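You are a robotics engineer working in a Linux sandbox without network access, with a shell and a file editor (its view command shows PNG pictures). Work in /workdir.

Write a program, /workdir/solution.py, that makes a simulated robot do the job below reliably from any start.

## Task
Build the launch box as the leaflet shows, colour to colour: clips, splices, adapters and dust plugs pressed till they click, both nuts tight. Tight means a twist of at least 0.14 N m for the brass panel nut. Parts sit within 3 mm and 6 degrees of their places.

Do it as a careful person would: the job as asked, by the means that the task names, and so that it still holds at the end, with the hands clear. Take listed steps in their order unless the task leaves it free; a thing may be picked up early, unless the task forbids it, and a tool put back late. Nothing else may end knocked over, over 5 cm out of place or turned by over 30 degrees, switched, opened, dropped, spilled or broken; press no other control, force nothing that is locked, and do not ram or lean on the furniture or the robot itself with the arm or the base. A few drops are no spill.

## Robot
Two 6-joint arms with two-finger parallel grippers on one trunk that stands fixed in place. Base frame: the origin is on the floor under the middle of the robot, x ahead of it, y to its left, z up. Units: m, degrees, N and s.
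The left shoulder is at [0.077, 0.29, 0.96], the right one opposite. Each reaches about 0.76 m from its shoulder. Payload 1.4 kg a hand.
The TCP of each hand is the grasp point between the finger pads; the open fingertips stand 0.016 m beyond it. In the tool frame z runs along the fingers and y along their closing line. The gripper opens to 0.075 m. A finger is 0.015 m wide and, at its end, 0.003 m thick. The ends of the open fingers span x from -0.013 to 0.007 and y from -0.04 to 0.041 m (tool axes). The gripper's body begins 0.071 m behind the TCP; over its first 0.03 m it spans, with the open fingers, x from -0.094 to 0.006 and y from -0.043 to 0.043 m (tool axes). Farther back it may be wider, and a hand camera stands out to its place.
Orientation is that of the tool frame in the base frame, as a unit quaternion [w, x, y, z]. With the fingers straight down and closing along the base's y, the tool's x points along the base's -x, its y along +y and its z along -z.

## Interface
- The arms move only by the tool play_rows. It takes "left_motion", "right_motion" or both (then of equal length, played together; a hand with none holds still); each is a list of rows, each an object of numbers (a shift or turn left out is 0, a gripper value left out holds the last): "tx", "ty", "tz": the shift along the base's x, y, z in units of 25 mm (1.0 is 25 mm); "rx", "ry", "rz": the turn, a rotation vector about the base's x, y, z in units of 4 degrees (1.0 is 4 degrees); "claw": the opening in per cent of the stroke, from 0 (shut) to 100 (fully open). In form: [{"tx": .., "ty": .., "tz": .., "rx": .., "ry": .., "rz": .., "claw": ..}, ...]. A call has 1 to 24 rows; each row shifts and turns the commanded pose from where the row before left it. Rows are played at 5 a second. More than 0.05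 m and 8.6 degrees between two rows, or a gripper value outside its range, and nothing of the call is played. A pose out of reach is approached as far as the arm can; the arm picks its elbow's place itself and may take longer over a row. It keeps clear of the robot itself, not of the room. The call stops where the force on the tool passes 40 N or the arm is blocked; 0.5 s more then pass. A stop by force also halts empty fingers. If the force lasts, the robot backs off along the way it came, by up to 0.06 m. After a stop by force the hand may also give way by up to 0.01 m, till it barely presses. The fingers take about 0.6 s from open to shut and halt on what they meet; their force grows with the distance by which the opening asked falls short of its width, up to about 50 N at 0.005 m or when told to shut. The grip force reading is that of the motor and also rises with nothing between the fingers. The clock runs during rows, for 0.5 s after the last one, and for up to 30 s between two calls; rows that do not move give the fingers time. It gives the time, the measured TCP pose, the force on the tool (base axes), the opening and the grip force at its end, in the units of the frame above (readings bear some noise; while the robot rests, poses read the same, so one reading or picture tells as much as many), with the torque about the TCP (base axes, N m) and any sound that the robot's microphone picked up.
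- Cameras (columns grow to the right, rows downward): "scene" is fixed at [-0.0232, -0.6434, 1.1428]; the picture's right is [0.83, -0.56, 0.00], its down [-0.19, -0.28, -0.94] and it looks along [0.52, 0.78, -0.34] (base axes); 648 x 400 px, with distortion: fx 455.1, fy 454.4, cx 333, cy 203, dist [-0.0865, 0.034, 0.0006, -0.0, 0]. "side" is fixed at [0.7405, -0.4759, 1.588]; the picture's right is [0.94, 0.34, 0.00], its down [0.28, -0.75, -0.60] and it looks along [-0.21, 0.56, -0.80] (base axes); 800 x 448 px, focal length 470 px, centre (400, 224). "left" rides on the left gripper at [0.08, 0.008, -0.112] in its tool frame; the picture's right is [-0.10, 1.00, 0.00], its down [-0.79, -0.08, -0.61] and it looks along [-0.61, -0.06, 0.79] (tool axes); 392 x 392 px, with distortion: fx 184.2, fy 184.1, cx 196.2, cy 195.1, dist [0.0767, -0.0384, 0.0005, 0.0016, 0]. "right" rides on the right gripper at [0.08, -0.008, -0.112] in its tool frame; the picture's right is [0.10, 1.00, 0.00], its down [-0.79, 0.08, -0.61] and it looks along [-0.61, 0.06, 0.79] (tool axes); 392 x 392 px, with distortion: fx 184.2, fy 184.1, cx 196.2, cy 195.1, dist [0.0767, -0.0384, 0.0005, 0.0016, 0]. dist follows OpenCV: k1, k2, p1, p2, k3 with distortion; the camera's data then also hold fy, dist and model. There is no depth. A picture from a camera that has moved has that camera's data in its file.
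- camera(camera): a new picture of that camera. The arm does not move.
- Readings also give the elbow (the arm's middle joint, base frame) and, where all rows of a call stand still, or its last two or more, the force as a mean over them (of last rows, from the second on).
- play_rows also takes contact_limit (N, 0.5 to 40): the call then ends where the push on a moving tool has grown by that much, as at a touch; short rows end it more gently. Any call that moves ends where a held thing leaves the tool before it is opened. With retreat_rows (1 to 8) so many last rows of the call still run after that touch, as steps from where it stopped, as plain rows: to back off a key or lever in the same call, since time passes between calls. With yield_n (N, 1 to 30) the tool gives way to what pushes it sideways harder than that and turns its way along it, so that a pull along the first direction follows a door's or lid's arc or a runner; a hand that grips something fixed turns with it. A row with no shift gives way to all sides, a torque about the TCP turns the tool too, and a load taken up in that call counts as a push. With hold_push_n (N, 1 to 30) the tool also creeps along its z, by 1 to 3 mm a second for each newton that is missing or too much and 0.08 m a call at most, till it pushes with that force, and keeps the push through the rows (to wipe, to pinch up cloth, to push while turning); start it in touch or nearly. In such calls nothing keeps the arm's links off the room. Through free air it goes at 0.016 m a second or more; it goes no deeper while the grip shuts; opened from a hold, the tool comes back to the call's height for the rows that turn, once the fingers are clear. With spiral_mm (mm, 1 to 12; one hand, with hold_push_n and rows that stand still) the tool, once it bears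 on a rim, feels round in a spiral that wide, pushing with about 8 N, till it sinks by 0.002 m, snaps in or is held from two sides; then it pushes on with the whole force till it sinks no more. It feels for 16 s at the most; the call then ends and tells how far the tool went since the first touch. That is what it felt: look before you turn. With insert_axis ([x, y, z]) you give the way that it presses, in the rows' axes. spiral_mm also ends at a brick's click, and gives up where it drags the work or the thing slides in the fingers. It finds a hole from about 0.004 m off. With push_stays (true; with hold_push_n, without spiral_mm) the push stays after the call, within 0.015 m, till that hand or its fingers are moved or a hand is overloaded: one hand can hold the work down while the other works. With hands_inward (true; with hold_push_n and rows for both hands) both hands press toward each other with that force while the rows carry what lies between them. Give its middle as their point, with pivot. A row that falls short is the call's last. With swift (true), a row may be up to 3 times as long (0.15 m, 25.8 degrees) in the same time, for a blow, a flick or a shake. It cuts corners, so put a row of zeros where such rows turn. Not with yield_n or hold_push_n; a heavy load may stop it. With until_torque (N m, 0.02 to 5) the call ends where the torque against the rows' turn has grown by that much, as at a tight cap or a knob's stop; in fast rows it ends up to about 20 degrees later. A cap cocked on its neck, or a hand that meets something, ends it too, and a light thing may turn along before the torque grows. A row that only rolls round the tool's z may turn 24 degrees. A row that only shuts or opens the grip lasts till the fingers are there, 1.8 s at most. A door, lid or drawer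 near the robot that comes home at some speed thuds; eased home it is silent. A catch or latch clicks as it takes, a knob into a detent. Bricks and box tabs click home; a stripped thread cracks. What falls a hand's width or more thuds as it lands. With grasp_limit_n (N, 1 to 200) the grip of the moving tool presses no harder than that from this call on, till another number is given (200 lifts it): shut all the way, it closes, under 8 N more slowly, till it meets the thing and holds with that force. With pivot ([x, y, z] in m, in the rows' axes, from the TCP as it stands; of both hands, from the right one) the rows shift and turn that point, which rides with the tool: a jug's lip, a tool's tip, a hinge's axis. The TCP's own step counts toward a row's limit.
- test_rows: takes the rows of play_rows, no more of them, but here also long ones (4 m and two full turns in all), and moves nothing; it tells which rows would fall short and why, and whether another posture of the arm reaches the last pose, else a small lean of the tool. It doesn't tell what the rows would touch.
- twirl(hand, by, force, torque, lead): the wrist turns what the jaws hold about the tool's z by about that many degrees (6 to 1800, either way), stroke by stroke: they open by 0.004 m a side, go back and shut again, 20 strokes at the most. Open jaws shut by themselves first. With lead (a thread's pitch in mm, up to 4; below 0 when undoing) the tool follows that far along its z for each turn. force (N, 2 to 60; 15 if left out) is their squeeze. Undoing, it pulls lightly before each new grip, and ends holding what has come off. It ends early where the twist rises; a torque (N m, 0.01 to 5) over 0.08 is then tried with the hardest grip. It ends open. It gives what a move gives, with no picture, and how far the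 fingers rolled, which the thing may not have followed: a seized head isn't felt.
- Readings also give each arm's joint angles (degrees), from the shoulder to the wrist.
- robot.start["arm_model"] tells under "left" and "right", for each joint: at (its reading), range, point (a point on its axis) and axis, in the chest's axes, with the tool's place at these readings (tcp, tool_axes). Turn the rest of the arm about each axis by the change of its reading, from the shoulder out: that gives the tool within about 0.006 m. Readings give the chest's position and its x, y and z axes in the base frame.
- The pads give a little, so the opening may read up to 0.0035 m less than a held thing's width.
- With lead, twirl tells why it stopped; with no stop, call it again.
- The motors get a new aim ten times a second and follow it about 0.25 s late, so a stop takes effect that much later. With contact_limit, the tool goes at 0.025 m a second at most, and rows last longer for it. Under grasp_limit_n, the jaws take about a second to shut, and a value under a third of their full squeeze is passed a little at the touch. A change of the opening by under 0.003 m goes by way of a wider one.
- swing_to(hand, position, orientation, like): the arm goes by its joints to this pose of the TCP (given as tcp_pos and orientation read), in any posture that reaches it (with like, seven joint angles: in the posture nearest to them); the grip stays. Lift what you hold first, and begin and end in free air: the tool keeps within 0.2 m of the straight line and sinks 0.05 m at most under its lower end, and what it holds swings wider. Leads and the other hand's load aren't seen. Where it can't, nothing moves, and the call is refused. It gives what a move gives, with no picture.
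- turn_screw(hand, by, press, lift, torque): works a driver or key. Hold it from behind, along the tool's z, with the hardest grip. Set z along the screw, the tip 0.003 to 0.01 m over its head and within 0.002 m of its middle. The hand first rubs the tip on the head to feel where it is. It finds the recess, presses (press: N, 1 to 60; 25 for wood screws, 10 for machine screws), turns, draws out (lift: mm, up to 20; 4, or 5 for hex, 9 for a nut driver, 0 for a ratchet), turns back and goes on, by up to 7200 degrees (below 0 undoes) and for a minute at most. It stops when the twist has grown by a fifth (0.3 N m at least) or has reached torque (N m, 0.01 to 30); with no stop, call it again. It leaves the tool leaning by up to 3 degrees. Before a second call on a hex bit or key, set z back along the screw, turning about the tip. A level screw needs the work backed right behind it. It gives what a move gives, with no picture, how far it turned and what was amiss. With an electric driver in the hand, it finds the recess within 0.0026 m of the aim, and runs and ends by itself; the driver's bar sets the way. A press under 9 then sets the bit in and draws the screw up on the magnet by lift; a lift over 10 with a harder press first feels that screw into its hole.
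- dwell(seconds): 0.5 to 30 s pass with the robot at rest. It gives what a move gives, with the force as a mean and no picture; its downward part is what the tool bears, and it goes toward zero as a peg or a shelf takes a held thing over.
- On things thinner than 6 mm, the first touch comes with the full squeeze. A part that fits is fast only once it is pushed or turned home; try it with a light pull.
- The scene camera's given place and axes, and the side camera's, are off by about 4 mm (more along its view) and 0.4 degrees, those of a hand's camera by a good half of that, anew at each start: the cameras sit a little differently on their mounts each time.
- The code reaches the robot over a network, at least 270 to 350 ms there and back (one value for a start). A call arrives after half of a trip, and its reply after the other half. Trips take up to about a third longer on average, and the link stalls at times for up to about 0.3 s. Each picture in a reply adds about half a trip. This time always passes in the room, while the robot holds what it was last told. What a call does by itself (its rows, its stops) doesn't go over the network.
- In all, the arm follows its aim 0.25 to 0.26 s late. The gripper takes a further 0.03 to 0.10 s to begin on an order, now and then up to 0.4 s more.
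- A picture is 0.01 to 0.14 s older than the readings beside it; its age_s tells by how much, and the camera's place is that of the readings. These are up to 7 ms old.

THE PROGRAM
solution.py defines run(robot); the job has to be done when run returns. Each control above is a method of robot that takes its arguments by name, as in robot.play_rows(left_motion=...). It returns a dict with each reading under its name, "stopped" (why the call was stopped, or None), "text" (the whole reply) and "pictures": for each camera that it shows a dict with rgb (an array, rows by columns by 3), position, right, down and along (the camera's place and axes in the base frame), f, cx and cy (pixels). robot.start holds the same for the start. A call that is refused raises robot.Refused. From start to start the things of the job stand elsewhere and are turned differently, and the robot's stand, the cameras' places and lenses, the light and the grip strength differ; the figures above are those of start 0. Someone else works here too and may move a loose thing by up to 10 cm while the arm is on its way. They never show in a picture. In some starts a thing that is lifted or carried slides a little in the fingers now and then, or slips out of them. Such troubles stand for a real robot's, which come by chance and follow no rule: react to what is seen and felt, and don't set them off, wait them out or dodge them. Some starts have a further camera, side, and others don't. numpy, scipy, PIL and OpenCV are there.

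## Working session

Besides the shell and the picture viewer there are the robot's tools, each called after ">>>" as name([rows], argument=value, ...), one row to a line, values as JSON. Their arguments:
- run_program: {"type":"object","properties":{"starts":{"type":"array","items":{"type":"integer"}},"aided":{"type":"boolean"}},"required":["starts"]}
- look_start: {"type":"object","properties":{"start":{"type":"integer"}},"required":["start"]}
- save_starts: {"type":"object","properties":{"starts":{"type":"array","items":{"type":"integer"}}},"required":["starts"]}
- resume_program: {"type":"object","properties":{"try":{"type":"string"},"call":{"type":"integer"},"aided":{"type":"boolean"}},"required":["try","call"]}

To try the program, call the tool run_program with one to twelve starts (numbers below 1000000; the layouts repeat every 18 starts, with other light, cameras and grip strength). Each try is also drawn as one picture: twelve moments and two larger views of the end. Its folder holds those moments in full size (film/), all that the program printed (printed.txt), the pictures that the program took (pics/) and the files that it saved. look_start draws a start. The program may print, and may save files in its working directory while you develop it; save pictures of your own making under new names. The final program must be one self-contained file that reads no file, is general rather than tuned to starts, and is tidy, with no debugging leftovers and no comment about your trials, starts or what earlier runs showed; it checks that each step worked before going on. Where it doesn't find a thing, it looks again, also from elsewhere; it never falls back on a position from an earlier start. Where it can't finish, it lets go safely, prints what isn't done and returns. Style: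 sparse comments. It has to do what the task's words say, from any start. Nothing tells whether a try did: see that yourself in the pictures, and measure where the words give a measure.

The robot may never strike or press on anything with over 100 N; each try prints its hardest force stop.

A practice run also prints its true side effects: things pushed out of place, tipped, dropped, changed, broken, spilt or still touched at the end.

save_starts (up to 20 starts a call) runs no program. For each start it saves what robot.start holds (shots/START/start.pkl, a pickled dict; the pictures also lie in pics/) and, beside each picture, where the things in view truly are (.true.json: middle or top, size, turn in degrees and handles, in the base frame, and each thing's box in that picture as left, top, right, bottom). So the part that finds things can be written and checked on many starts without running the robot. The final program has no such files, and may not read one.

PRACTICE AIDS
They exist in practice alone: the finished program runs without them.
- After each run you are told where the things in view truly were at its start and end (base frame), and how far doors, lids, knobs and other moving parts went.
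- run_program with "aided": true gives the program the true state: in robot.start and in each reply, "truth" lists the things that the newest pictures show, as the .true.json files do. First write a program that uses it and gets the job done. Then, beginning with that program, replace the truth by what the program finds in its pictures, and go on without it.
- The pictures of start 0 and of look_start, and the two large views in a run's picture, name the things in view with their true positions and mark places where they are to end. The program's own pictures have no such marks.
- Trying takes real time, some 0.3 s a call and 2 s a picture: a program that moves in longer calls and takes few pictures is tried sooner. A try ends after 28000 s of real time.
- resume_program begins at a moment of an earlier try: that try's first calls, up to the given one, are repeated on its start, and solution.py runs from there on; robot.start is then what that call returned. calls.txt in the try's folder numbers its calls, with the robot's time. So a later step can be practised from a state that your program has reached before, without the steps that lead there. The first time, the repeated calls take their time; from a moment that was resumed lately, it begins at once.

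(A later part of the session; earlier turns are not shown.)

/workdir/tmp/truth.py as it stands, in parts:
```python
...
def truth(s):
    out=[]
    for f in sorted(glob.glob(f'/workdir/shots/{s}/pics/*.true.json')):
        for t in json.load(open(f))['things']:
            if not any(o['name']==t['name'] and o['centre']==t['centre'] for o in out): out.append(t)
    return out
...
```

```bash
cd /workdir; cat src/a_geom.py; cat src/b_vision.py
```

```text
"""Builds the launch box: spools, hub clips, splices, panel, nuts, adapters, dust plugs.

The arms calibrate themselves on the case, bring it within upright reach and then fit each part
with an upright hand, aimed by what the hand camera sees of both the part and its seat.
"""
import itertools

import cv2
import numpy as np
from scipy.spatial.transform import Rotation

rad = np.radians
norm = np.linalg.norm
MM = 1e-3
UP = np.array([0.0, 0.0, 1.0])
TABLE = 0.74
SIGN = {'left': -1, 'right': 1}


# ---------------------------------------------------------------- geometry

def rot_x(a):
    c, s = np.cos(a), np.sin(a)
    return np.array([[1, 0, 0], [0, c, -s], [0, s, c]])


def rot_y(a):
    c, s = np.cos(a), np.sin(a)
    return np.array([[c, 0, s], [0, 1, 0], [-s, 0, c]])


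def rot_z(a):
    c, s = np.cos(a), np.sin(a)
    return np.array([[c, -s, 0], [s, c, 0], [0, 0, 1]])


def rot(v):
    return cv2.Rodrigues(np.array(v, float))[0]


def rotvec(R):
    return Rotation.from_matrix(R).as_rotvec()


def unit(v):
    return v / (norm(v, axis=-1, keepdims=True) + 1e-12)


def wrap(a, period=2 * np.pi):
    return (a + period / 2) % period - period / 2


def pose(R=None, p=(0, 0, 0)):
    T = np.eye(4)
    T[:3, 3] = p
    if R is not None:
        T[:3, :3] = R
    return T


def flat(x, y, yaw, z=TABLE):
    return pose(rot_z(yaw), (x, y, z))


def inv(T):
    return pose(T[:3, :3].T, -T[:3, :3].T @ T[:3, 3])


def apply(T, X):
    return np.asarray(X) @ T[:3, :3].T + T[:3, 3]


def twist(v):
    return pose(rot(v[3:]), v[:3])


def untwist(T):
    return np.r_[T[:3, 3], rotvec(T[:3, :3])]


def shifted(T, d):
    return pose(T[:3, :3], T[:3, 3] + d)


def turned(T, v, about):
    """T turned by the rotation vector v about a point, both in T's parent frame."""
    return pose(rot(v) @ T[:3, :3], about + rot(v) @ (T[:3, 3] - about))


def yaw_of(T):
    return np.arctan2(T[1, 0], T[0, 0])


def tilt_of(T):
    return np.arccos(np.clip(T[2, 2], -1, 1))


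def aligning(a, b):
    """The least rotation vector that takes direction a to b."""
    c = np.cross(a, b)
    return unit(c) * np.arctan2(norm(c), np.dot(a, b))


def jacobian(f, x, step):
    y = f(x)
    return y, np.column_stack([(f(x + e * step) - y) / step for e in np.eye(len(x))])


# ---------------------------------------------------------------- kinematics

TOOL = np.array([0.044, 0.0, 0.1663])
UPPER, FORE, FORE_RISE, WRIST = 0.264, 0.245, 0.06, 0.0739
Q_LOW, Q_HIGH = rad([-110, -40, 19, -88, -88, -118]), rad([110, 118, 170, 88, 88, 118])


def shoulder(side):
    return np.array([0.06, -0.3 * SIGN[side], 0.96])


def chain(side, q):
    """Points on the joint axes, the axes, and the tool's pose."""
    A = rot_z(q[0])
    p0 = shoulder(side)
    p1 = p0 + 0.02 * A[:, 0]
    p2 = p1 + A @ rot_y(q[1]) @ [0, 0, UPPER]
    p3 = p2 + A @ rot_y(q[1] + q[2]) @ [-FORE_RISE, 0, FORE]
    L = A @ rot_y(q[1] + q[2] + q[3])
    p4 = p3 + WRIST * L[:, 2]
    R = L @ rot_x(q[4]) @ rot_z(q[5])
    axes = np.array([UP, A[:, 1], A[:, 1], A[:, 1], L[:, 0], R[:, 2]])
    return np.array([p0, p1, p2, p3, p4, p4]), axes, pose(R, p4 + R @ TOOL)


def forward(side, q):
    return chain(side, q)[2]


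def inverse(side, T):
    R = T[:3, :3]
    w = T[:3, 3] - R @ TOOL - shoulder(side)
    q1 = np.arctan2(w[1], w[0])
    M = rot_z(-q1) @ R
    q5 = -np.arcsin(np.clip(M[1, 2], -1, 1))
    pitch = np.arctan2(M[0, 2], M[2, 2]) % (2 * np.pi)
    q6 = yaw_of((rot_y(pitch) @ rot_x(q5)).T @ M)
    r = np.hypot(w[0], w[1]) - 0.02 - WRIST * np.sin(pitch)
    u = w[2] - WRIST * np.cos(pitch)
    fore = np.hypot(FORE, FORE_RISE)
    c = (r * r + u * u - UPPER ** 2 - fore ** 2) / (2 * UPPER * fore)
    if abs(c) > 1:
        return None
    bend = np.arccos(c)
    q2 = np.arctan2(r, u) - np.arctan2(fore * np.sin(bend), UPPER + fore * c)
    q3 = bend + np.arctan2(FORE_RISE, FORE)
    return np.array([q1, q2, q3, pitch - q2 - q3, q5, q6])


def slack(q):
    """Degrees to the nearest joint limit."""
    return -90.0 if q is None else np.degrees(min((q - Q_LOW).min(), (Q_HIGH - q).min()))


def tool_jacobian(side, q):
    points, axes, T = chain(side, q)
    return np.vstack([np.cross(axes, T[:3, 3] - points).T, axes.T])


def gravity(side, q):
    """Rough torque of the arm's weight on each joint."""
    p, axes, T = chain(side, q)
    centres = np.array([p[0], (p[1] + p[2]) / 2, (p[2] + p[3]) / 2, (p[3] + p[4]) / 2,
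                        p[4] + 0.03 * T[:3, 2], p[4] + 0.085 * T[:3, 2]])
    mass = np.array([0, 1.47, 0.98, 0.47, 0.4, 0.7])
    arm = np.cumsum((mass[:, None] * centres)[::-1], 0)[::-1] - np.cumsum(mass[::-1])[::-1, None] * p
    return 9.81 * (axes[:, 1] * arm[:, 0] - axes[:, 0] * arm[:, 1])


def downward(yaw, pitch=0.0):
    """Fingers down, camera behind them as seen along yaw; pitch swings the fingertips ahead."""
    return rot_z(yaw) @ rot_y(-pitch) @ np.diag([-1.0, 1.0, -1.0])


# ---------------------------------------------------------------- models (sizes in mm)

def box(x, y, z0, z1, dx, dy, colour=''):
    return False, np.array([x, y, (z0 + z1) / 2]) * MM, np.array([dx, dy, z1 - z0]) * MM / 2, colour


def disc(x, y, z0, z1, d, colour=''):
    return (True,) + box(x, y, z0, z1, d, d, colour)[1:]


RGB = dict(table=(95, 98, 104), black=(35, 35, 37), alu=(185, 185, 188), white=(190, 188, 182),
           steel=(150, 150, 155), hole=(60, 60, 64), shade=(70, 68, 64), yellow=(215, 165, 20),
           orange=(215, 80, 25), red=(180, 35, 35), purple=(120, 80, 170), brass=(170, 130, 40),
           blue=(30, 55, 185), green=(40, 130, 55), beige=(200, 170, 115), teal=(45, 155, 165))
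HUBS = {'yellow': (-46, 24), 'orange': (46, 24)}
CRADLES = ((-36, -36), (36, -36))
STUDS = ((-88, -14), (88, -14))
PORTS = {'blue': (-54, -38), 'green': (-18, -38), 'beige': (18, -38), 'teal': (54, -38)}
RIM = 54.5
PLATE = 2.0


def case_solids():
    s = [box(0, 0, 0, 3, 206, 136, 'black'), box(0, -68, 16.5, 39.4, 110.6, 0.05, 'yellow')]
    for e in (-1, 1):
        s += [box(0, e * 66.5, 0, RIM, 206, 3, 'black'), box(e * 101.5, 0, 0, RIM, 3, 136, 'black')]
    for colour, (x, y) in HUBS.items():
        s += [disc(x, y, 3, 3.3, 40.3, colour), disc(x, y, 3, 27.2, 14.4, colour), disc(x, y, 3, 38.3, 5, 'steel')]
    for x, y in STUDS:
        s += [box(np.sign(x) * 90, y, 0, 47, 20, 20, 'black'), disc(x, y, 47, 58, 5, 'steel')]
    for (x0, y), e in itertools.product(CRADLES, (-1, 1)):
        x = x0 + 16.7 * e
        for bx, by, top, dx, dy in ((x, y, 14.2, 11.7, 13.3), (x + 4.6 * e, y, 18.1, 2.5, 13.3),
                                    (x, y - 5.45, 19.5, 11.7, 2.5), (x, y + 5.45, 19.5, 11.7, 2.5)):
            s += [box(bx, by, 3, top, dx, dy, 'shade'), box(bx, by, top, top + 0.02, dx, dy, 'white')]
    return s


def panel_solids():
    top, paint = PLATE, PLATE + 0.02
    s = [box(0, 0, 0, top, 198, 128, 'alu'), box(0, 14, 20, 26.5, 65, 13.3, 'black')]
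    for colour, (x, y) in PORTS.items():
        s += [box(x, y, top, paint, 14, 11.6, 'hole')]
        s += [box(x, y + 11 * e, top, paint, 28, 6, colour) for e in (-1, 1)]
    for x, y in STUDS:
        s += [disc(x, y, top, paint, 7.2, 'hole'), disc(np.sign(x) * 26, 14, top, 20, 7.6, 'black')]
    return s


def moved(solids, dx, dy, dz, colour=None):
    return [(r, c + np.array([dx, dy, dz]) * MM, h, colour or k) for r, c, h, k in solids]


# Slabs from the foot up; 'dark' and 'light' mark a hole's mouth and the splice's cap.
SHAPES = {
    'spool': [disc(0, 0, 0, 2, 56), disc(0, 0, 2, 24, 50, 'none'), disc(0, 0, 24, 26, 56),
              disc(0, 0, 26, 26.02, 16, 'none')],
    'clip': [disc(0, 0, 0, 12, 24)],
    'splice': [box(0, 0, 0, 4.5, 38, 6), box(0, 0, 4.5, 7, 30, 5, 'light')],
    'nut': [disc(0, 0, 0, 2, 15), disc(0, 0, 2, 7, 12), disc(0, 0, 7, 18, 22)],
    'adapter': [box(0, 0, 0, 11, 13.4, 11), box(0, 0, 11, 13, 22, 11), box(0, 0, 13, 26, 13.4, 11),
                box(0, 0, 26, 26.02, 10, 7.6, 'dark')],
    'plug': [box(0, 0, 0, 8, 9.5, 7), box(0, 0, 8, 10, 13, 11), box(0, 0, 10, 21, 11, 6)],
}


class Model:
    """Upright boxes and cylinders in one frame, for ray casting and edge fitting."""

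    def __init__(self, solids, backdrop='table'):
        self.solids = solids
        self.round = np.array([s[0] for s in solids])
        self.mid = np.array([s[1] for s in solids])
        self.half = np.array([s[2] for s in solids])
        self.rgb = np.array([RGB[s[3]] for s in solids] + [RGB[backdrop]], float)
        self.fixed = self.fixed_edges()

    @staticmethod
    def along(a, b):
        n = int(np.clip(norm(b - a) / 0.0025, 2, 30))
        return np.c_[a + (b - a) * (np.arange(n)[:, None] + 1) / (n + 1), np.tile(unit(b - a), (n, 1))]

    def fixed_edges(self):
        out = []
        for is_round, c, h, _ in self.solids:
            ends = [(1,) if v < 1e-4 else (-1, 1) for v in h]
            if is_round:
                a = np.linspace(0, 2 * np.pi, int(np.clip(2500 * h[0], 10, 40)), endpoint=False)
                ring = np.c_[np.cos(a), np.sin(a), 0 * a]
                out += [np.c_[c + h[0] * ring + e * h[2] * UP, np.cross(UP, ring)] for e in ends[2]]
                continue
            for i in np.flatnonzero(h >= MM):
                j, k = (i + 1) % 3, (i + 2) % 3
                E = np.diag(h)
                for m in (c + a * E[j] + b * E[k] for a in ends[j] for b in ends[k]):
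                    out.append(self.along(m - E[i], m + E[i]))
        return np.vstack(out)

    def edges(self, eye):
        """Points on the edges with their tangents."""
        out = [self.fixed]
        for c, h in zip(self.mid[self.round], self.half[self.round]):
            e = (eye - c)[:2]
            if h[2] > MM and norm(e) > h[0]:
                for a in np.arctan2(e[1], e[0]) + np.array([-1, 1]) * np.arccos(h[0] / norm(e)):
                    m = c + h[0] * np.array([np.cos(a), np.sin(a), 0])
                    out.append(self.along(m - h[2] * UP, m + h[2] * UP))
        out = np.vstack(out)
        return out[:, :3], out[:, 3:]

    def cast(self, eye, rays):
        """Distance to and index of the first solid on each ray (-1: none)."""
        rel = self.mid - eye
        i, k = np.nonzero((rel ** 2).sum(1) - (rays @ rel.T) ** 2 < (self.half ** 2).sum(1))
        d, c, h = np.where(abs(rays[i]) < 1e-9, 1e-9, rays[i]), rel[k], self.half[k]
        near, far = (c - np.sign(d) * h) / d, (c + np.sign(d) * h) / d
        r = self.round[k]
        a, b = (d[r, :2] ** 2).sum(1), (d[r, :2] * c[r, :2]).sum(1)
        q = b * b - a * ((c[r, :2] ** 2).sum(1) - h[r, 0] ** 2)
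        root = np.sqrt(np.maximum(q, 0))
        near[r, :2] = np.where(q > 0, (b - root) / a, np.inf)[:, None]
        far[r, :2] = ((b + root) / a)[:, None]
        t = near.max(1)
        hit = np.flatnonzero((t < far.min(1)) & (t > 0))
        hit = hit[np.argsort(-t[hit])]
        dist, index = np.full(len(rays), np.inf), np.full(len(rays), -1)
        dist[i[hit]], index[i[hit]] = t[hit], k[hit]
        return dist, index


# ---------------------------------------------------------------- pictures

class View:
    """One picture. T is the camera's pose; hidden marks the pixels that the hand covers."""

    def __init__(self, pic):
        self.rgb = np.asarray(pic['rgb'], np.float32)[..., :3]
        self.size = np.array(self.rgb.shape[1::-1])
        self.f = np.array([pic['f'], pic.get('fy') or pic['f']], float)
        self.c = np.array([pic['cx'], pic['cy']], float)
        self.k = np.zeros(5) if pic.get('dist') is None else np.array(pic['dist'], float)
        U, _, Vt = np.linalg.svd(np.column_stack([pic['right'], pic['down'], pic['along']]))
        self.T = pose(U @ Vt, pic['position'])
        self.hidden = np.zeros(self.rgb.shape[:2], bool)

    def distort(self, n):
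        x, y = n[..., 0], n[..., 1]
        r = np.minimum(x * x + y * y, 2.2)
        k1, k2, p1, p2, k3 = self.k
        g = 1 + r * (k1 + r * (k2 + r * k3))
        return np.stack([x * g + 2 * p1 * x * y + p2 * (r + 2 * x * x),
                         y * g + 2 * p2 * x * y + p1 * (r + 2 * y * y)], -1)

    def project(self, X):
        return self.distort(np.clip(X[..., :2] / np.maximum(X[..., 2:], 1e-3), -4, 4)) * self.f + self.c

    def pixel(self, X):
        return self.project(apply(inv(self.T), X))

    def rays(self, uv):
        d = (np.asarray(uv, float) - self.c) / self.f
        n = d.copy()
        for _ in range(6):
            n += d - self.distort(n)
        return unit(np.concatenate([n, np.ones_like(n[..., :1])], -1))

    def ground(self, uv, z):
        d = self.rays(uv) @ self.T[:3, :3].T
        return self.T[:3, 3] + d * (z - self.T[2, 3]) / np.minimum(d[..., 2:], -1e-3)

    def shows(self, uv, margin=3):
        inside = (uv >= margin).all(-1) & (uv <= self.size - 1 - margin).all(-1)
        ij = np.int32(np.clip(uv + 0.5, 0, self.size - 1))
        return inside & ~self.hidden[ij[..., 1], ij[..., 0]]

    def sample(self, uv):
        uv = uv.astype(np.float32)
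        return cv2.remap(self.rgb, uv[..., 0], uv[..., 1], cv2.INTER_CUBIC, borderMode=cv2.BORDER_REPLICATE)

    def covered(self, X, grow=0):
        """Mask of the convex hull of points given in the camera's frame."""
        mask = np.zeros(self.hidden.shape, np.uint8)
        X = X[X[:, 2] > 0.01]
        if len(X) > 2:
            cv2.fillConvexPoly(mask, cv2.convexHull(np.int32(self.project(X) * 8)), 1, shift=3)
        return (cv2.dilate(mask, np.ones((2 * grow + 1,) * 2, np.uint8)) if grow else mask) > 0


def visible_edges(view, model, M):
    """Edge points of a model at M (in the camera's frame), with image normals and colour steps."""
    eye = inv(M)[:3, 3]
    P, T = model.edges(eye)
    X = apply(M, P)
    keep = (X[:, 2] > 0.03) & view.shows(view.project(X))
    P, T = P[keep], T[keep]
    keep = model.cast(eye, unit(P - eye))[0] > norm(P - eye, axis=1) - 0.4 * MM
    P, T = P[keep], T[keep]
    uv = view.project(apply(M, P))
    N = unit(view.project(apply(M, P + T * 1e-4)) - uv)[:, ::-1] * [-1, 1]
    beside = uv + N * np.array([-1.4, -0.3, 0.3, 1.4])[:, None, None]
    rgb = model.rgb[model.cast(eye, view.rays(beside.reshape(-1, 2)) @ M[:3, :3])[1]].reshape(4, -1, 3)
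    keep = (rgb[1] != rgb[2]).any(1) & (rgb[0] == rgb[1]).all(1) & (rgb[2] == rgb[3]).all(1)
    return P[keep], N[keep], unit(rgb[2] - rgb[1])[keep]


def match_edges(view, uv, N, step, reach):
    """The nearest strong colour step along each normal, and a weight for it."""
    s = np.arange(-reach - 0.75, reach + 0.76, 0.25)
    line = uv[:, None] + N[:, None] * s[:, None]
    side = N[:, None, ::-1] * [0.7, -0.7]
    g = np.einsum('nsc,nc->ns', sum(view.sample(line + e * side) for e in (-1, 0, 1)) / 3, step)
    g, s = g[:, 4:] - g[:, :-4], s[3:-3]
    peak = (g[:, 1:-1] >= g[:, :-2]) & (g[:, 1:-1] > g[:, 2:])
    j = (g[:, 1:-1] * peak * np.exp(-0.5 * (s / reach) ** 2)).argmax(1)
    i = np.arange(len(uv))
    a, b, c = g[i, j], g[i, j + 1], g[i, j + 2]
    good = peak[i, j] & (b > 7)
    offset = np.where(good, s[j] + 0.125 * (a - c) / np.minimum(a - 2 * b + c, -1e-6), 0)
    return uv + N * offset[:, None], good * np.clip(b / 30, 0, 1)


def fit_edges(view, model, M, reaches=(6, 4, 2.5, 2), sigma=(0.01, 0.05)):
    """Refines M. Returns it with the share of edges met and the information on its twist."""
    start, prior = M, np.diag(np.repeat(0.3 / np.array(sigma), 3) ** 2)
    for n, reach in enumerate(reaches):
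        if n % 2 == 0 or n == len(reaches) - 1:
            P, N, step = visible_edges(view, model, M)
        if len(P) < 25:
            return M, 0.0, prior
        found, weight = match_edges(view, view.project(apply(M, P)), N, step, reach)
        for _ in range(3):
            r, J = jacobian(lambda v: ((view.project(apply(M @ twist(v), P)) - found) * N).sum(1), np.zeros(6), 1e-5)
            w = weight / (1 + (r / (0.15 * reach)) ** 2)
            H = J.T @ (J * w[:, None])
            M = M @ twist(-np.linalg.solve(H + prior, J.T @ (w * r) + prior @ untwist(inv(start) @ M)))
    return M, float(np.mean((weight > 0) & (abs(r) < 0.6))), H + prior


# ---------------------------------------------------------------- small parts in pictures

def slab_faces(solid):
    """Faces of a slab: corner points, outward normal, and the shading channels that they feed."""
    is_round, c, h, mark = solid
    if is_round:
        a = np.linspace(0, 2 * np.pi, 20, endpoint=False)
        ring = np.c_[np.cos(a), np.sin(a), 0 * a] * h[0] * 1.008
    else:
        ring = np.array([[1, -1, 0], [1, 1, 0], [-1, 1, 0], [-1, -1, 0]]) * h
    low, high = c + ring - h[2] * UP, c + ring + h[2] * UP
    faces = [(high, UP), (low, -UP)]
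    if h[2] > 1e-4:
        faces += [(np.array([low[i - 1], low[i], high[i], high[i - 1]]), unit(ring[i - 1] + ring[i]))
                  for i in range(len(ring))]
    out = []
    for points, n in faces:
        feed = np.r_[n ** 2, 0]
        if mark == 'none':
            feed *= 0
        elif mark == 'dark':
            feed = np.array([0, 0, 0, 1.0])
        elif mark == 'light':
            feed = np.r_[feed[:3] * 0.5, 0.5]
        out.append((points, n, tuple(255.0 * feed)))
    return out


class Shape:
    """A small part as a stack of slabs, drawn as coverage maps for its differently lit faces."""
    FINE = 5

    def __init__(self, slabs):
        self.slabs = slabs
        self.round = slabs[0][0]
        self.light = any(s[3] == 'light' for s in slabs)
        faces = [(s[1][2], f) for s in slabs for f in slab_faces(s)]
        self.level = np.array([z for z, _ in faces])
        self.span = np.array([s[2][2] for s in slabs for _ in slab_faces(s)])
        self.points = np.vstack([f[0] for _, f in faces])
        self.ends = np.cumsum([0] + [len(f[0]) for _, f in faces])
        self.normals = np.array([f[1] for _, f in faces])
        self.feeds = [f[2] for _, f in faces]
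        self.hull = np.unique(self.points.round(6), axis=0)
        self.height = self.hull[:, 2].max()
        self.middle = UP * self.height / 2
        self.radius = norm(self.hull - self.middle, axis=1).max()

    def draw(self, view, M, corner, size):
        eye = inv(M)[:3, 3]
        uv = np.int32(((view.project(apply(M, self.points)) - corner + 0.5) * self.FINE - 0.5) * 16)
        canvas = np.zeros((size[1] * self.FINE, size[0] * self.FINE, 4), np.uint8)
        front = np.flatnonzero(((eye - self.points[self.ends[:-1]]) * self.normals).sum(1) > 0)
        for i in front[np.argsort((self.span - abs(self.level - eye[2]))[front], kind='stable')]:
            cv2.fillConvexPoly(canvas, uv[self.ends[i]:self.ends[i + 1]], self.feeds[i], shift=4)
        small = cv2.resize(canvas, tuple(int(v) for v in size), interpolation=cv2.INTER_AREA)
        return cv2.GaussianBlur(np.float32(small) / 255, (5, 5), 0.55)


class Patch:
    """The pixels round a part, reduced to how much of the part's colour each one holds."""

    def __init__(self, view, colour, centre, radius, ignore=None):
        self.view = view
        X = apply(inv(view.T), centre)
        uv = view.project(X)
        reach = np.ptp(view.project(X + radius * np.r_[np.eye(3), -np.eye(3)]), axis=0) / 2 + 4
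        self.corner = np.int32(np.clip(uv - reach, 0, view.size - 8))
        self.size = np.int32(np.clip(uv + reach + 1, self.corner + 8, view.size)) - self.corner
        window = np.s_[self.corner[1]:self.corner[1] + self.size[1], self.corner[0]:self.corner[0] + self.size[0]]
        rgb = view.rgb[window] / view.white
        own = view.colours[window] == colour
        near = cv2.dilate(np.uint8(own), np.ones((5, 5), np.uint8)) > 0
        foreign = cv2.dilate(np.uint8((view.colours[window] != '') & ~near), np.ones((3, 3), np.uint8)) > 0
        self.use = ~(view.fingers[window] | foreign & ~own)
        if ignore is not None:
            self.use &= ~ignore[window]
        own &= self.use
        self.count = int(own.sum())
        hue = rgb[own].mean(0) if self.count else np.array(RGB[colour], float)
        tint = rgb @ unit(hue - hue.mean())
        light = rgb.sum(2)
        inner = cv2.erode(np.uint8(own), cv2.getStructuringElement(cv2.MORPH_CROSS, (3, 3))) > 0
        self.inner = inner[self.use]
        self.tint = tint[self.use] / (np.percentile(tint[own], 80) if self.count else 60)
        self.light = light[self.use][self.inner] / (np.percentile(light[own], 80) if self.count else 1)

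    def misfit(self, shape, T):
        """Residuals of the part at T, with the brightness of each face left free."""
        A = shape.draw(self.view, inv(self.view.T) @ T, self.corner, self.size)[self.use]
        upward = T[2, :3] ** 2
        expect = np.r_[0.6 + 0.4 * upward, 1.2 if shape.light else 0.4]
        B = np.c_[A, np.ones(len(A))]
        ridge = np.diag([2.0, 2, 2, 2, 100])
        a = np.linalg.solve(B.T @ B + ridge, B.T @ self.tint + ridge @ np.r_[expect, 0])
        a[:4] = np.clip(a[:4], 0.3 * expect, 1.7 * expect)
        C = A[self.inner]
        b = np.linalg.solve(C.T @ C + np.eye(4), C.T @ self.light + expect)
        if shape.light:
            b[3] = max(b[3], 1.5 * b[:3].mean())
        return np.r_[B @ a - self.tint, 0.8 * (C @ b - self.light)]


def refine(residual, x, step, rounds=6):
    """Gauss-Newton with central differences; returns the parameters and the sum of squares."""
    r = residual(x)
    for _ in range(rounds):
        J = np.column_stack([(residual(x + e) - residual(x - e)) / 2 for e in np.diag(step)])
        d = -np.linalg.solve(J.T @ J + 1e-3 * np.eye(len(x)), J.T @ r)
        d /= max(1.0, abs(d).max() / 8)
        for gain in (1.0, 0.4):
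            trial = residual(x + gain * d * step)
            if trial @ trial < r @ r:
                x, r = x + gain * d * step, trial
                break
        else:
            break
        if abs(d).max() < 0.15:
            break
    return x, float(r @ r)
```

```bash
cd /workdir; cat src/xlib.py; cat tmp/x3.py; cat tmp/t12.py; cat tmp/truth.py; cat tmp/show.py
```

```text
import numpy as np, pickle, time, os, sys
from scipy.spatial.transform import Rotation as Rot

SIGN = {'left': -1, 'right': 1}
D = np.radians
def Rx(a): c, s = np.cos(a), np.sin(a); return np.array([[1, 0, 0], [0, c, -s], [0, s, c]])
def Ry(a): c, s = np.cos(a), np.sin(a); return np.array([[c, 0, s], [0, 1, 0], [-s, 0, c]])
def Rz(a): c, s = np.cos(a), np.sin(a); return np.array([[c, -s, 0], [s, c, 0], [0, 0, 1]])
def quat2R(q): return Rot.from_quat([q[1], q[2], q[3], q[0]]).as_matrix()
def rotvec(R): return Rot.from_matrix(R).as_rotvec()
def expm(v): return Rot.from_rotvec(v).as_matrix()
def wrap(a): return (a + np.pi) % (2 * np.pi) - np.pi
TOOL = np.array([0.044, 0, 0.1663])
QLO = D([-140, -88, 2, -88, -88, -118]); QHI = D([140, 118, 175, 88, 88, 118])
def fk(h, q):
    A = Rz(q[0]); p = np.array([0.06, -SIGN[h] * 0.3, 0.96]) + A @ [0.02, 0, 0]
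    p = p + A @ Ry(q[1]) @ [0, 0, 0.264]
    p = p + A @ Ry(q[1] + q[2]) @ [-0.06, 0, 0.245]
    L = A @ Ry(q[1] + q[2] + q[3]); p = p + L @ [0, 0, 0.0739]
    R = L @ Rx(q[4]) @ Rz(q[5])
    return p + R @ TOOL, R
def ik(h, p, R):
    w = np.asarray(p) - R @ TOOL - [0.06, -SIGN[h] * 0.3, 0.96]
    q1 = np.arctan2(w[1], w[0]); M = Rz(-q1) @ R; z = M[:, 2]
    q5 = -np.arcsin(np.clip(z[1], -1, 1)); phi = np.arctan2(z[0], z[2]) % (2 * np.pi)
    N = (Ry(phi) @ Rx(q5)).T @ M; q6 = np.arctan2(N[1, 0], N[0, 0])
    r = np.hypot(w[0], w[1]) - 0.02 - 0.0739 * np.sin(phi); u = w[2] - 0.0739 * np.cos(phi)
    l1, l2 = 0.264, np.hypot(0.245, 0.06)
    c = (r * r + u * u - l1 * l1 - l2 * l2) / (2 * l1 * l2)
    if abs(c) > 1: return None
    e = np.arccos(c); q2 = np.arctan2(r, u) - np.arctan2(l2 * np.sin(e), l1 + l2 * c)
    q3 = e + np.arctan2(0.06, 0.245)
    return np.array([q1, q2, q3, phi - q2 - q3, q5, q6])
def ok(q, m=1.0): return q is not None and np.all(q > QLO + D(m)) and np.all(q < QHI - D(m))
def joints(h, j):
    s = SIGN[h]
    return np.radians([s * j[0], j[1], j[3], j[4], s * (j[5] - 90), s * j[6]])
def down(yaw, tilt=0, az=0):
    return Rz(D(az)) @ Ry(-D(tilt)) @ Rz(D(yaw - az)) @ np.diag([-1., 1, -1])
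def reach(h, p, yaw, m=4, t0=0):
    az = np.degrees(np.arctan2(p[1] + SIGN[h] * .3, p[0] - .06))
    for t in range(t0, 80, 2):
        R = down(yaw, t, az); q = ik(h, p, R)
        if ok(q, m) and q[2] > D(35): return R
    raise ValueError(f'unreachable {h} {p} {yaw}')

class X:
    def __init__(s, robot):
        s.robot = robot; s.r = robot.start; s.log = []
        s.cmd = {h: (np.array(robot.start[h + '_tcp_pos']), quat2R(robot.start[h + '_orientation'])) for h in SIGN}
    def meas(s, h): return np.array(s.r[h + '_tcp_pos']), quat2R(s.r[h + '_orientation'])
    def q(s, h): return ik(h, *s.meas(h))
    def qc(s, h): return ik(h, *s.cmd[h])
    def play(s, h, poses, claw=None, tag='', **kw):
        while poses:
            rows = []; p0, R0 = s.cmd[h]
            for p, R in poses[:24]:
                row = dict(zip(('tx', 'ty', 'tz', 'rx', 'ry', 'rz'), map(float, np.r_[(p - p0) / .025, np.degrees(rotvec(R @ R0.T)) / 4])))
                if claw is not None: row['claw'] = claw
                rows.append(row); p0, R0 = p, R
            poses = poses[24:]
            s.r = s.robot.play_rows(**{h + '_motion': rows}, **kw)
            s.cmd[h] = (p0, R0)
            extra = [l for l in s.r['text'].split('\n') if not l.startswith(('time', 'left_', 'right_', 'chest', 'left joints', 'right joints'))]
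            s.log.append(dict(kind='move', h=h, tag=tag, cmd=s.cmd[h], r={k: v for k, v in s.r.items()}))
            if extra or s.r['stopped']: print('  !', tag, s.r['stopped'], extra)
        return s.r
    def line(s, h, p, R=None, step=0.03, still=0, **kw):
        p0, R0 = s.cmd[h]; p = np.array(p, float); R = R0 if R is None else R; rv = rotvec(R @ R0.T)
        n = int(max(1, np.ceil(np.linalg.norm(p - p0) / step), np.ceil(np.linalg.norm(rv) / D(7))))
        return s.play(h, [(p0 + (p - p0) * k / n, expm(rv * k / n) @ R0) for k in range(1, n + 1)] + [(p, R)] * still, **kw)
    def joint(s, h, q, still=0, **kw):
        q0 = s.qc(h); n = 1
        while True:
            ps = [fk(h, q0 + (q - q0) * k / n) for k in range(n + 1)]
            if all(np.linalg.norm(a[0] - b[0]) < .04 and np.linalg.norm(rotvec(a[1] @ b[1].T)) < D(8) for a, b in zip(ps, ps[1:])): break
            n += 1
        return s.play(h, ps[1:] + ps[-1:] * still, **kw)
    def go(s, h, p, R, **kw):
        q = ik(h, p, R)
        assert ok(q, 0.5), (h, p, None if q is None else np.degrees(q))
        return s.joint(h, q, **kw)
    def cam(s, c, tag=''):
        r = s.robot.camera(camera=c)
        s.log.append(dict(kind='cam', h=c, tag=tag, pic=r['pictures'][c], r=s.r, truth=r.get('truth')))
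        return r['pictures'][c]
    def save(s): pickle.dump(s.log, open('log.pkl', 'wb'))
    def truth(s):
        T = {}
        for t in s.robot.start['truth']: T.setdefault(t['name'], []).append(t)
        return T
KEY=np.array([[0,.04,.016],[0,-.04,.016],[.1,0,-.1],[-.094,.045,-.071],[-.094,-.045,-.071],[-.05,0,-.2]])
def clear(h,q,z=.835):
    p,R=fk(h,q); K=KEY@R.T+p
    return K[:,2].min()>z and K[:,0].max()<.68
def run(robot):
    x=X(robot); T=x.truth(); t0=time.time(); rng=np.random.default_rng(1)
    try:
        c=np.array(T['launch case'][0]['centre'])
        park={'left':([.25,.55,.95],down(40)),'right':([.25,-.55,.95],down(-40))}
        for h in SIGN: x.go(h,*park[h])
        for h in SIGN:
            n=0
            while n<26:
                p=np.array([rng.uniform(.3,.65),c[1]+rng.uniform(-.25,.25),rng.uniform(.85,.98)])
                R=expm(D(rng.normal(0,22,3))*[1,1,0])@down(rng.uniform(-180,180)); q=ik(h,p,R)
                if not ok(q,6) or q[2]<D(30): continue
                e=R.T@(c-p)-[.08,0,-.112]; X_=np.array([[0,1,0],[-.79,0,-.61],[-.61,0,.79]])@e
                if not(X_[2]>.1 and abs(X_[0]/X_[2])<.6 and -.7<X_[1]/X_[2]<-.1 and np.linalg.norm(e)<.33): continue
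                q0=x.qc(h)
                if not all(clear(h,q0+(q-q0)*k/12) for k in range(1,13)): continue
                x.joint(h,q,still=1); x.cam(h,'cal'); n+=1
                if n%5==0:
                    d=D(rng.choice([-2.5,2.5],6))*[1,.6,.6,1,1,1]
                    x.joint(h,q+d); x.joint(h,q,still=1); x.cam(h,'cal2')
            x.go(h,*park[h])
        if abs(c[0]-.587)<.002:
            x.go('right',[.36,-.1,.88],down(0))
            Rl=down(-90,75,-90)
            for pl in ([.36,.07,.95],):
                x.go('left',np.array(pl),Rl); x.cam('left','hand')
            for claw in (100,0):
                x.go('right',[.36,-.1,.88],down(0),claw=claw,still=4); x.cam('left','hand')
                x.go('right',[.36,-.1,.88],down(90)); x.cam('left','hand')
            x.go('left',*park['left'])
        for claw in (0,10,25,50,75,100):
            x.go('right',[.40,-.3,.82],down(0),claw=claw,still=4); x.cam('right','claw'); print(claw,x.r['right_grip_width'])
    finally:
        x.save(); print('real',time.time()-t0)
import pickle,sys,numpy as np,cv2
exec(open('/workdir/src/a_geom.py').read()+open('/workdir/src/b_vision.py').read())
np.set_printoptions(precision=2,suppress=True,linewidth=200)
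out=pickle.load(open('cal.pkl','rb')); st={}
from vis0 import gripper_mask
for s in out:
    L=pickle.load(open(f'/workdir/runs/005_start{s}/log.pkl','rb'))
    for o in out[s]:
        if o['sc']<.65: continue
        l=L[o['i']]; v=View(l['pic']); v.T=o['W']@inv(o['M']); v.hidden=gripper_mask(v)
        g=np.stack(np.meshgrid(np.arange(.37,.72,.01),np.arange(-.4,.55,.01),[.74]),-1).reshape(-1,3); uv=v.pixel(g); k=v.shows(uv)
        g=g[k]; k=(abs(apply(inv(o['W']),g)[:,:2])>[.15,.12]).any(1)
        px=v.sample(uv[v.shows(uv)][k][None])[0]; white=np.median(px/px.mean(1,keepdims=True).clip(1),0); lev=np.median(px.mean(1))
        st.setdefault('table',[]).append(np.r_[white,lev,0,0])
        for t in l['truth']:
            if t['name'] in('launch case','port panel'): continue
            c=np.array(t['centre']); c[2]=t['foot_top_z'][1]-.002
            if 'spool' in t['name']: c[0]+=.017
            if 'adapter' in t['name']: c[2]-=.012
            u=v.pixel(c); X=apply(inv(v.T),c)
            cc=apply(inv(o['W']),np.linspace(c,v.T[:3,3],30))
            if not v.shows(u,8) or X[2]>.3 or X[2]<.05 or ((abs(cc[:,:2])<[.11,.075]).all(1)&(cc[:,2]<.065)).any(): continue
            px=v.rgb[int(u[1])-1:int(u[1])+3,int(u[0])-1:int(u[0])+3].reshape(-1,3)/white
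            ch=px-px.mean(1,keepdims=True); p=px[np.argsort(norm(ch,axis=1))[-8:]].mean(0)
            a=(2*p[0]-p[1]-p[2])/6**.5; b=(p[1]-p[2])/2**.5
            st.setdefault(t['name'].split()[0],[]).append([np.degrees(np.arctan2(b,a)),np.hypot(a,b)/p.mean(),np.hypot(a,b)/lev,p.mean()/lev,1-p.min()/p.max(),0])
for k,v in st.items():
    v=np.array(v); print(k,len(v),*[np.percentile(v[:,i],[3,10,50,90,97]) for i in range(5)])
import json,glob,sys
def truth(s):
    out=[]
    for f in sorted(glob.glob(f'/workdir/shots/{s}/pics/*.true.json')):
        for t in json.load(open(f))['things']:
            if not any(o['name']==t['name'] and o['centre']==t['centre'] for o in out): out.append(t)
    return out
if __name__=='__main__':
    for s in range(18):
        T=truth(s)
        print('START',s,len(T))
        for t in sorted(T,key=lambda t:t['name']):
            print('   ',t['name'],t['centre'],t['size'],t['yaw'],t['tilt'],{k:v for k,v in t.items() if k not in('name','centre','size','yaw','tilt','box','foot_top_z')})
import pickle,sys,cv2,numpy as np
sys.path.insert(0,'/workdir/tmp')
from mont import mont
run,tag,cols,s=sys.argv[1],sys.argv[2],int(sys.argv[3]),float(sys.argv[4])
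L=pickle.load(open(f'/workdir/runs/{run}/log.pkl','rb'))
C=[(i,l) for i,l in enumerate(L) if l['kind']=='cam' and any(t in l['tag'] for t in tag.split(','))]
if len(sys.argv)>5: C=[C[int(k)] for k in sys.argv[5].split(',')]
crop=[int(v) for v in sys.argv[6].split(',')] if len(sys.argv)>6 else [0,0,392,300]
ims=[]
for i,l in C:
    im=cv2.resize(np.ascontiguousarray(l['pic']['rgb'][crop[1]:crop[3],crop[0]:crop[2],::-1]),None,fx=s,fy=s,interpolation=cv2.INTER_CUBIC)
    cv2.putText(im,f"{i} {l['tag']}",(3,14),0,.5,(255,255,255),1); ims.append(im)
mont(ims,'/workdir/tmp/a.png',cols)
```

View /workdir/start0/pics/000_side.png

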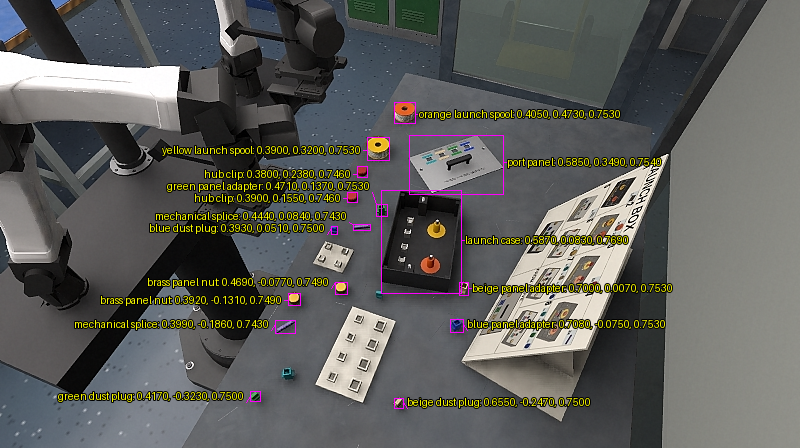

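```bash
cd /workdir/tmp; sed -i '2a sys.path.insert(0,"/workdir/src")' t12.py; python3 t12.py; cat ../src/vis0.py | sed -n 1,200p | grep -n "def gripper_mask" -A14; cat t10.py; python3 - <<'E'
import sys; sys.path.insert(0,'/workdir/tmp')
from truth import truth
for t in truth(0): print(t)
E
```

```text
81:def gripper_mask(v):
82-    m = np.zeros((v.h, v.w), np.uint8)
83-    cv2.fillPoly(m, [np.int32([[0, 262], [55, 255], [140, 170], [153, 170], [153, 255], [255, 255], [238, 163], [250, 163], [325, 225], [355, 262], [392, 262], [392, 392], [0, 392]])], 1)
84-    return m > 0
85-
86-def find_edges(v, solids, M, reach, mask=None, step=0.003, least=8):
87-    """M: model -> camera.  Returns model points, image normals, measured image points, weights."""
88-    o = inv(M)[:3, 3]; P, T, I = edge_points(solids, o, step)
89-    X = apply(M, P); uv = v.project(X)
90-    k = (X[:, 2] > 0.03) & (uv > 3).all(1) & (uv < [v.w - 4, v.h - 4]).all(1)
91-    P, T, I, uv = P[k], T[k], I[k], uv[k]
92-    k = cast(solids, o, unit(P - o))[0] > np.linalg.norm(P - o, axis=1) - 4e-4
93-    if mask is not None: k &= ~mask[np.int32(uv[:, 1] + .5), np.int32(uv[:, 0] + .5)]
94-    P, T, I, uv = P[k], T[k], I[k], uv[k]
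95-    if not len(P): return P, uv, uv, np.zeros(0), I
from bundle import *
from scipy.optimize import least_squares
np.set_printoptions(precision=2,suppress=True,linewidth=200)
out=pickle.load(open('cal.pkl','rb'))
def frames(h,q):
    A=Rz(q[0]); p0=np.array([.06,-SIGN[h]*.3,.96]); p1=p0+A@[.02,0,0]; p2=p1+A@Ry(q[1])@[0,0,.264]; p3=p2+A@Ry(q[1]+q[2])@[-.06,0,.245]
    L=A@Ry(q[1]+q[2]+q[3]); p4=p3+L@[0,0,.0739]; R=L@Rx(q[4])@Rz(q[5])
    return [p0,p1,p2,p3,p4,p4],[A[:,2],A[:,1],A[:,1],A[:,1],L[:,0],R[:,2]],R
def grav(h,q):
    P,Z,R=frames(h,q)
    ms=[(1,1.47,(P[1]+P[2])/2),(2,.98,(P[2]+P[3])/2),(3,.47,(P[3]+P[4])/2),(4,.4,P[4]+R@[0,0,.03]),(5,.7,P[4]+R@[0.005,0,.085])]
    return np.array([sum(Z[j]@np.cross(c-P[j],[0,0,-9.81*m]) for k,m,c in ms if k>=j) for j in range(6)])
def prep(s,h):
    O=[o for o in out[s] if o['h']==h and o['sc']>.65]
    for o in O:
        r=o['r']; o['Tt']=pose(quat2R(r[h+'_orientation']),r[h+'_tcp_pos']); o['q']=ik(h,o['Tt'][:3,3],o['Tt'][:3,:3]); o['g']=grav(h,o['q']); o['e']=ik(h,*o['cmd'])-o['q']
    C=[inv(o['Tt'])@o['T'] for o in O]; C=pose(Rot.from_matrix([c[:3,:3] for c in C]).mean().as_matrix(),np.mean([c[:3,3] for c in C],0))
    for o in O:
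        o['Tt']=o['T']@inv(C); o['q']=ik(h,o['Tt'][:3,3],o['Tt'][:3,:3])
    return O,C
TC=pose(None,[0,0,0])
def resid(x,O,C,h,use):
    W=pose(Rz(x[2]*.01745),[x[0]*1e-3,x[1]*1e-3,0]); out=[]
    mount=twist(np.r_[x[3:6]*1e-3,D(x[6:9])])
    for o in O:
        q=o['q']+D(x[9:15])+D(x[15:21])*o['g']*('g' in use)+D(x[21:27])*np.tanh(o['g']/.05)*('b' in use)+D(x[27:33])*np.tanh(o['e']/D(.1))*('d' in use)
        p,R=fk(h,q); Tt=o['W']@W@inv(o['M'])@inv(mount)@inv(C)
        out.append(np.r_[(Tt[:3,3]-p)*1e3,np.degrees(rotvec(Tt[:3,:3]@R.T))*4])
    return np.r_[np.ravel(out),x[:3]/[.3,.3,.3]*.5,x[3:6]/2*.5,x[6:9]/.3*.5,x[9:]*.05]
if __name__=='__main__':
  for s in out:
    for h in SIGN:
        O,C=prep(s,h)
        for use in('','g','gb','gbd'):
            r=least_squares(resid,np.zeros(33),args=(O,C,h,use),loss='soft_l1',max_nfev=15); e=r.fun[:6*len(O)].reshape(-1,6)
            print(s,h,len(O),use,'rms',np.sqrt((e**2).mean(0))/[1,1,1,4,4,4],end=' | ' if use!='gbd' else '\n')
        x=r.x; print('    mount',x[3:9],'off',x[9:15],'flex',x[15:21],'play',x[21:27],'dir',x[27:])
    if s==9: break
{'name': 'launch case', 'centre': [0.587, 0.083, 0.769], 'size': [0.206, 0.136, 0.058], 'yaw': -80.0, 'tilt': 0, 'foot_top_z': [0.74, 0.798], 'box': [150, 183, 222, 241]}
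{'name': 'yellow launch spool', 'centre': [0.39, 0.32, 0.753], 'size': [0.056, 0.056, 0.026], 'yaw': 154.0, 'tilt': 0, 'foot_top_z': [0.74, 0.766], 'box': [270, 125, 305, 156]}
{'name': 'orange launch spool', 'centre': [0.405, 0.473, 0.753], 'size': [0.056, 0.056, 0.026], 'yaw': -49.0, 'tilt': 0, 'foot_top_z': [0.74, 0.766], 'box': [342, 128, 382, 159]}
{'name': 'port panel', 'centre': [0.585, 0.349, 0.754], 'size': [0.198, 0.128, 0.029], 'yaw': -135.0, 'tilt': 0, 'foot_top_z': [0.74, 0.769], 'box': [235, 170, 316, 217]}
{'name': 'hub clip', 'centre': [0.38, 0.238, 0.746], 'size': [0.024, 0.024, 0.012], 'yaw': 68.0, 'tilt': 0, 'foot_top_z': [0.74, 0.752], 'box': [241, 129, 253, 143]}
{'name': 'hub clip', 'centre': [0.39, 0.155, 0.746], 'size': [0.024, 0.024, 0.012], 'yaw': -101.0, 'tilt': 0, 'foot_top_z': [0.74, 0.752], 'box': [202, 136, 213, 148]}
{'name': 'mechanical splice', 'centre': [0.399, -0.186, 0.743], 'size': [0.038, 0.006, 0.007], 'yaw': 56.0, 'tilt': 0, 'foot_top_z': [0.74, 0.747], 'box': [42, 143, 63, 155]}
{'name': 'mechanical splice', 'centre': [0.444, 0.084, 0.743], 'size': [0.038, 0.006, 0.007], 'yaw': 27.0, 'tilt': 0, 'foot_top_z': [0.74, 0.747], 'box': [171, 157, 183, 171]}
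{'name': 'brass panel nut', 'centre': [0.469, -0.077, 0.749], 'size': [0.022, 0.022, 0.018], 'yaw': -30.0, 'tilt': 0, 'foot_top_z': [0.74, 0.758], 'box': [106, 171, 117, 182]}
{'name': 'brass panel nut', 'centre': [0.392, -0.131, 0.749], 'size': [0.022, 0.022, 0.018], 'yaw': -114.0, 'tilt': 0, 'foot_top_z': [0.74, 0.758], 'box': [67, 142, 81, 154]}
{'name': 'blue panel adapter', 'centre': [0.708, -0.075, 0.753], 'size': [0.022, 0.011, 0.026], 'yaw': 51.0, 'tilt': 0, 'foot_top_z': [0.74, 0.766]}
{'name': 'blue dust plug', 'centre': [0.393, 0.051, 0.75], 'size': [0.013, 0.011, 0.021], 'yaw': -171.0, 'tilt': 0, 'foot_top_z': [0.74, 0.761], 'box': [156, 142, 163, 151]}
{'name': 'green panel adapter', 'centre': [0.471, 0.137, 0.753], 'size': [0.022, 0.011, 0.026], 'yaw': 31.0, 'tilt': 0, 'foot_top_z': [0.74, 0.766], 'box': [195, 170, 204, 182]}
{'name': 'green dust plug', 'centre': [0.417, -0.323, 0.75], 'size': [0.013, 0.011, 0.021], 'yaw': 64.0, 'tilt': 0, 'foot_top_z': [0.74, 0.761], 'box': [-12, 156, 1, 163]}
{'name': 'beige panel adapter', 'centre': [0.7, 0.007, 0.753], 'size': [0.022, 0.011, 0.026], 'yaw': 86.0, 'tilt': 0, 'foot_top_z': [0.74, 0.766]}
{'name': 'beige dust plug', 'centre': [0.655, -0.247, 0.75], 'size': [0.013, 0.011, 0.021], 'yaw': 67.0, 'tilt': 0, 'foot_top_z': [0.74, 0.761], 'box': [73, 225, 79, 231]}Traceback (most recent call last):
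  File "/workdir/tmp/t12.py", line 11, in <module>
    l=L[o['i']]; v=View(l['pic']); v.T=o['W']@inv(o['M']); v.hidden=gripper_mask(v)
                                                                    ~~~~~~~~~~~~^^^
  File "/workdir/src/vis0.py", line 82, in gripper_mask
    m = np.zeros((v.h, v.w), np.uint8)
                  ^^^
AttributeError: 'View' object has no attribute 'h'
```

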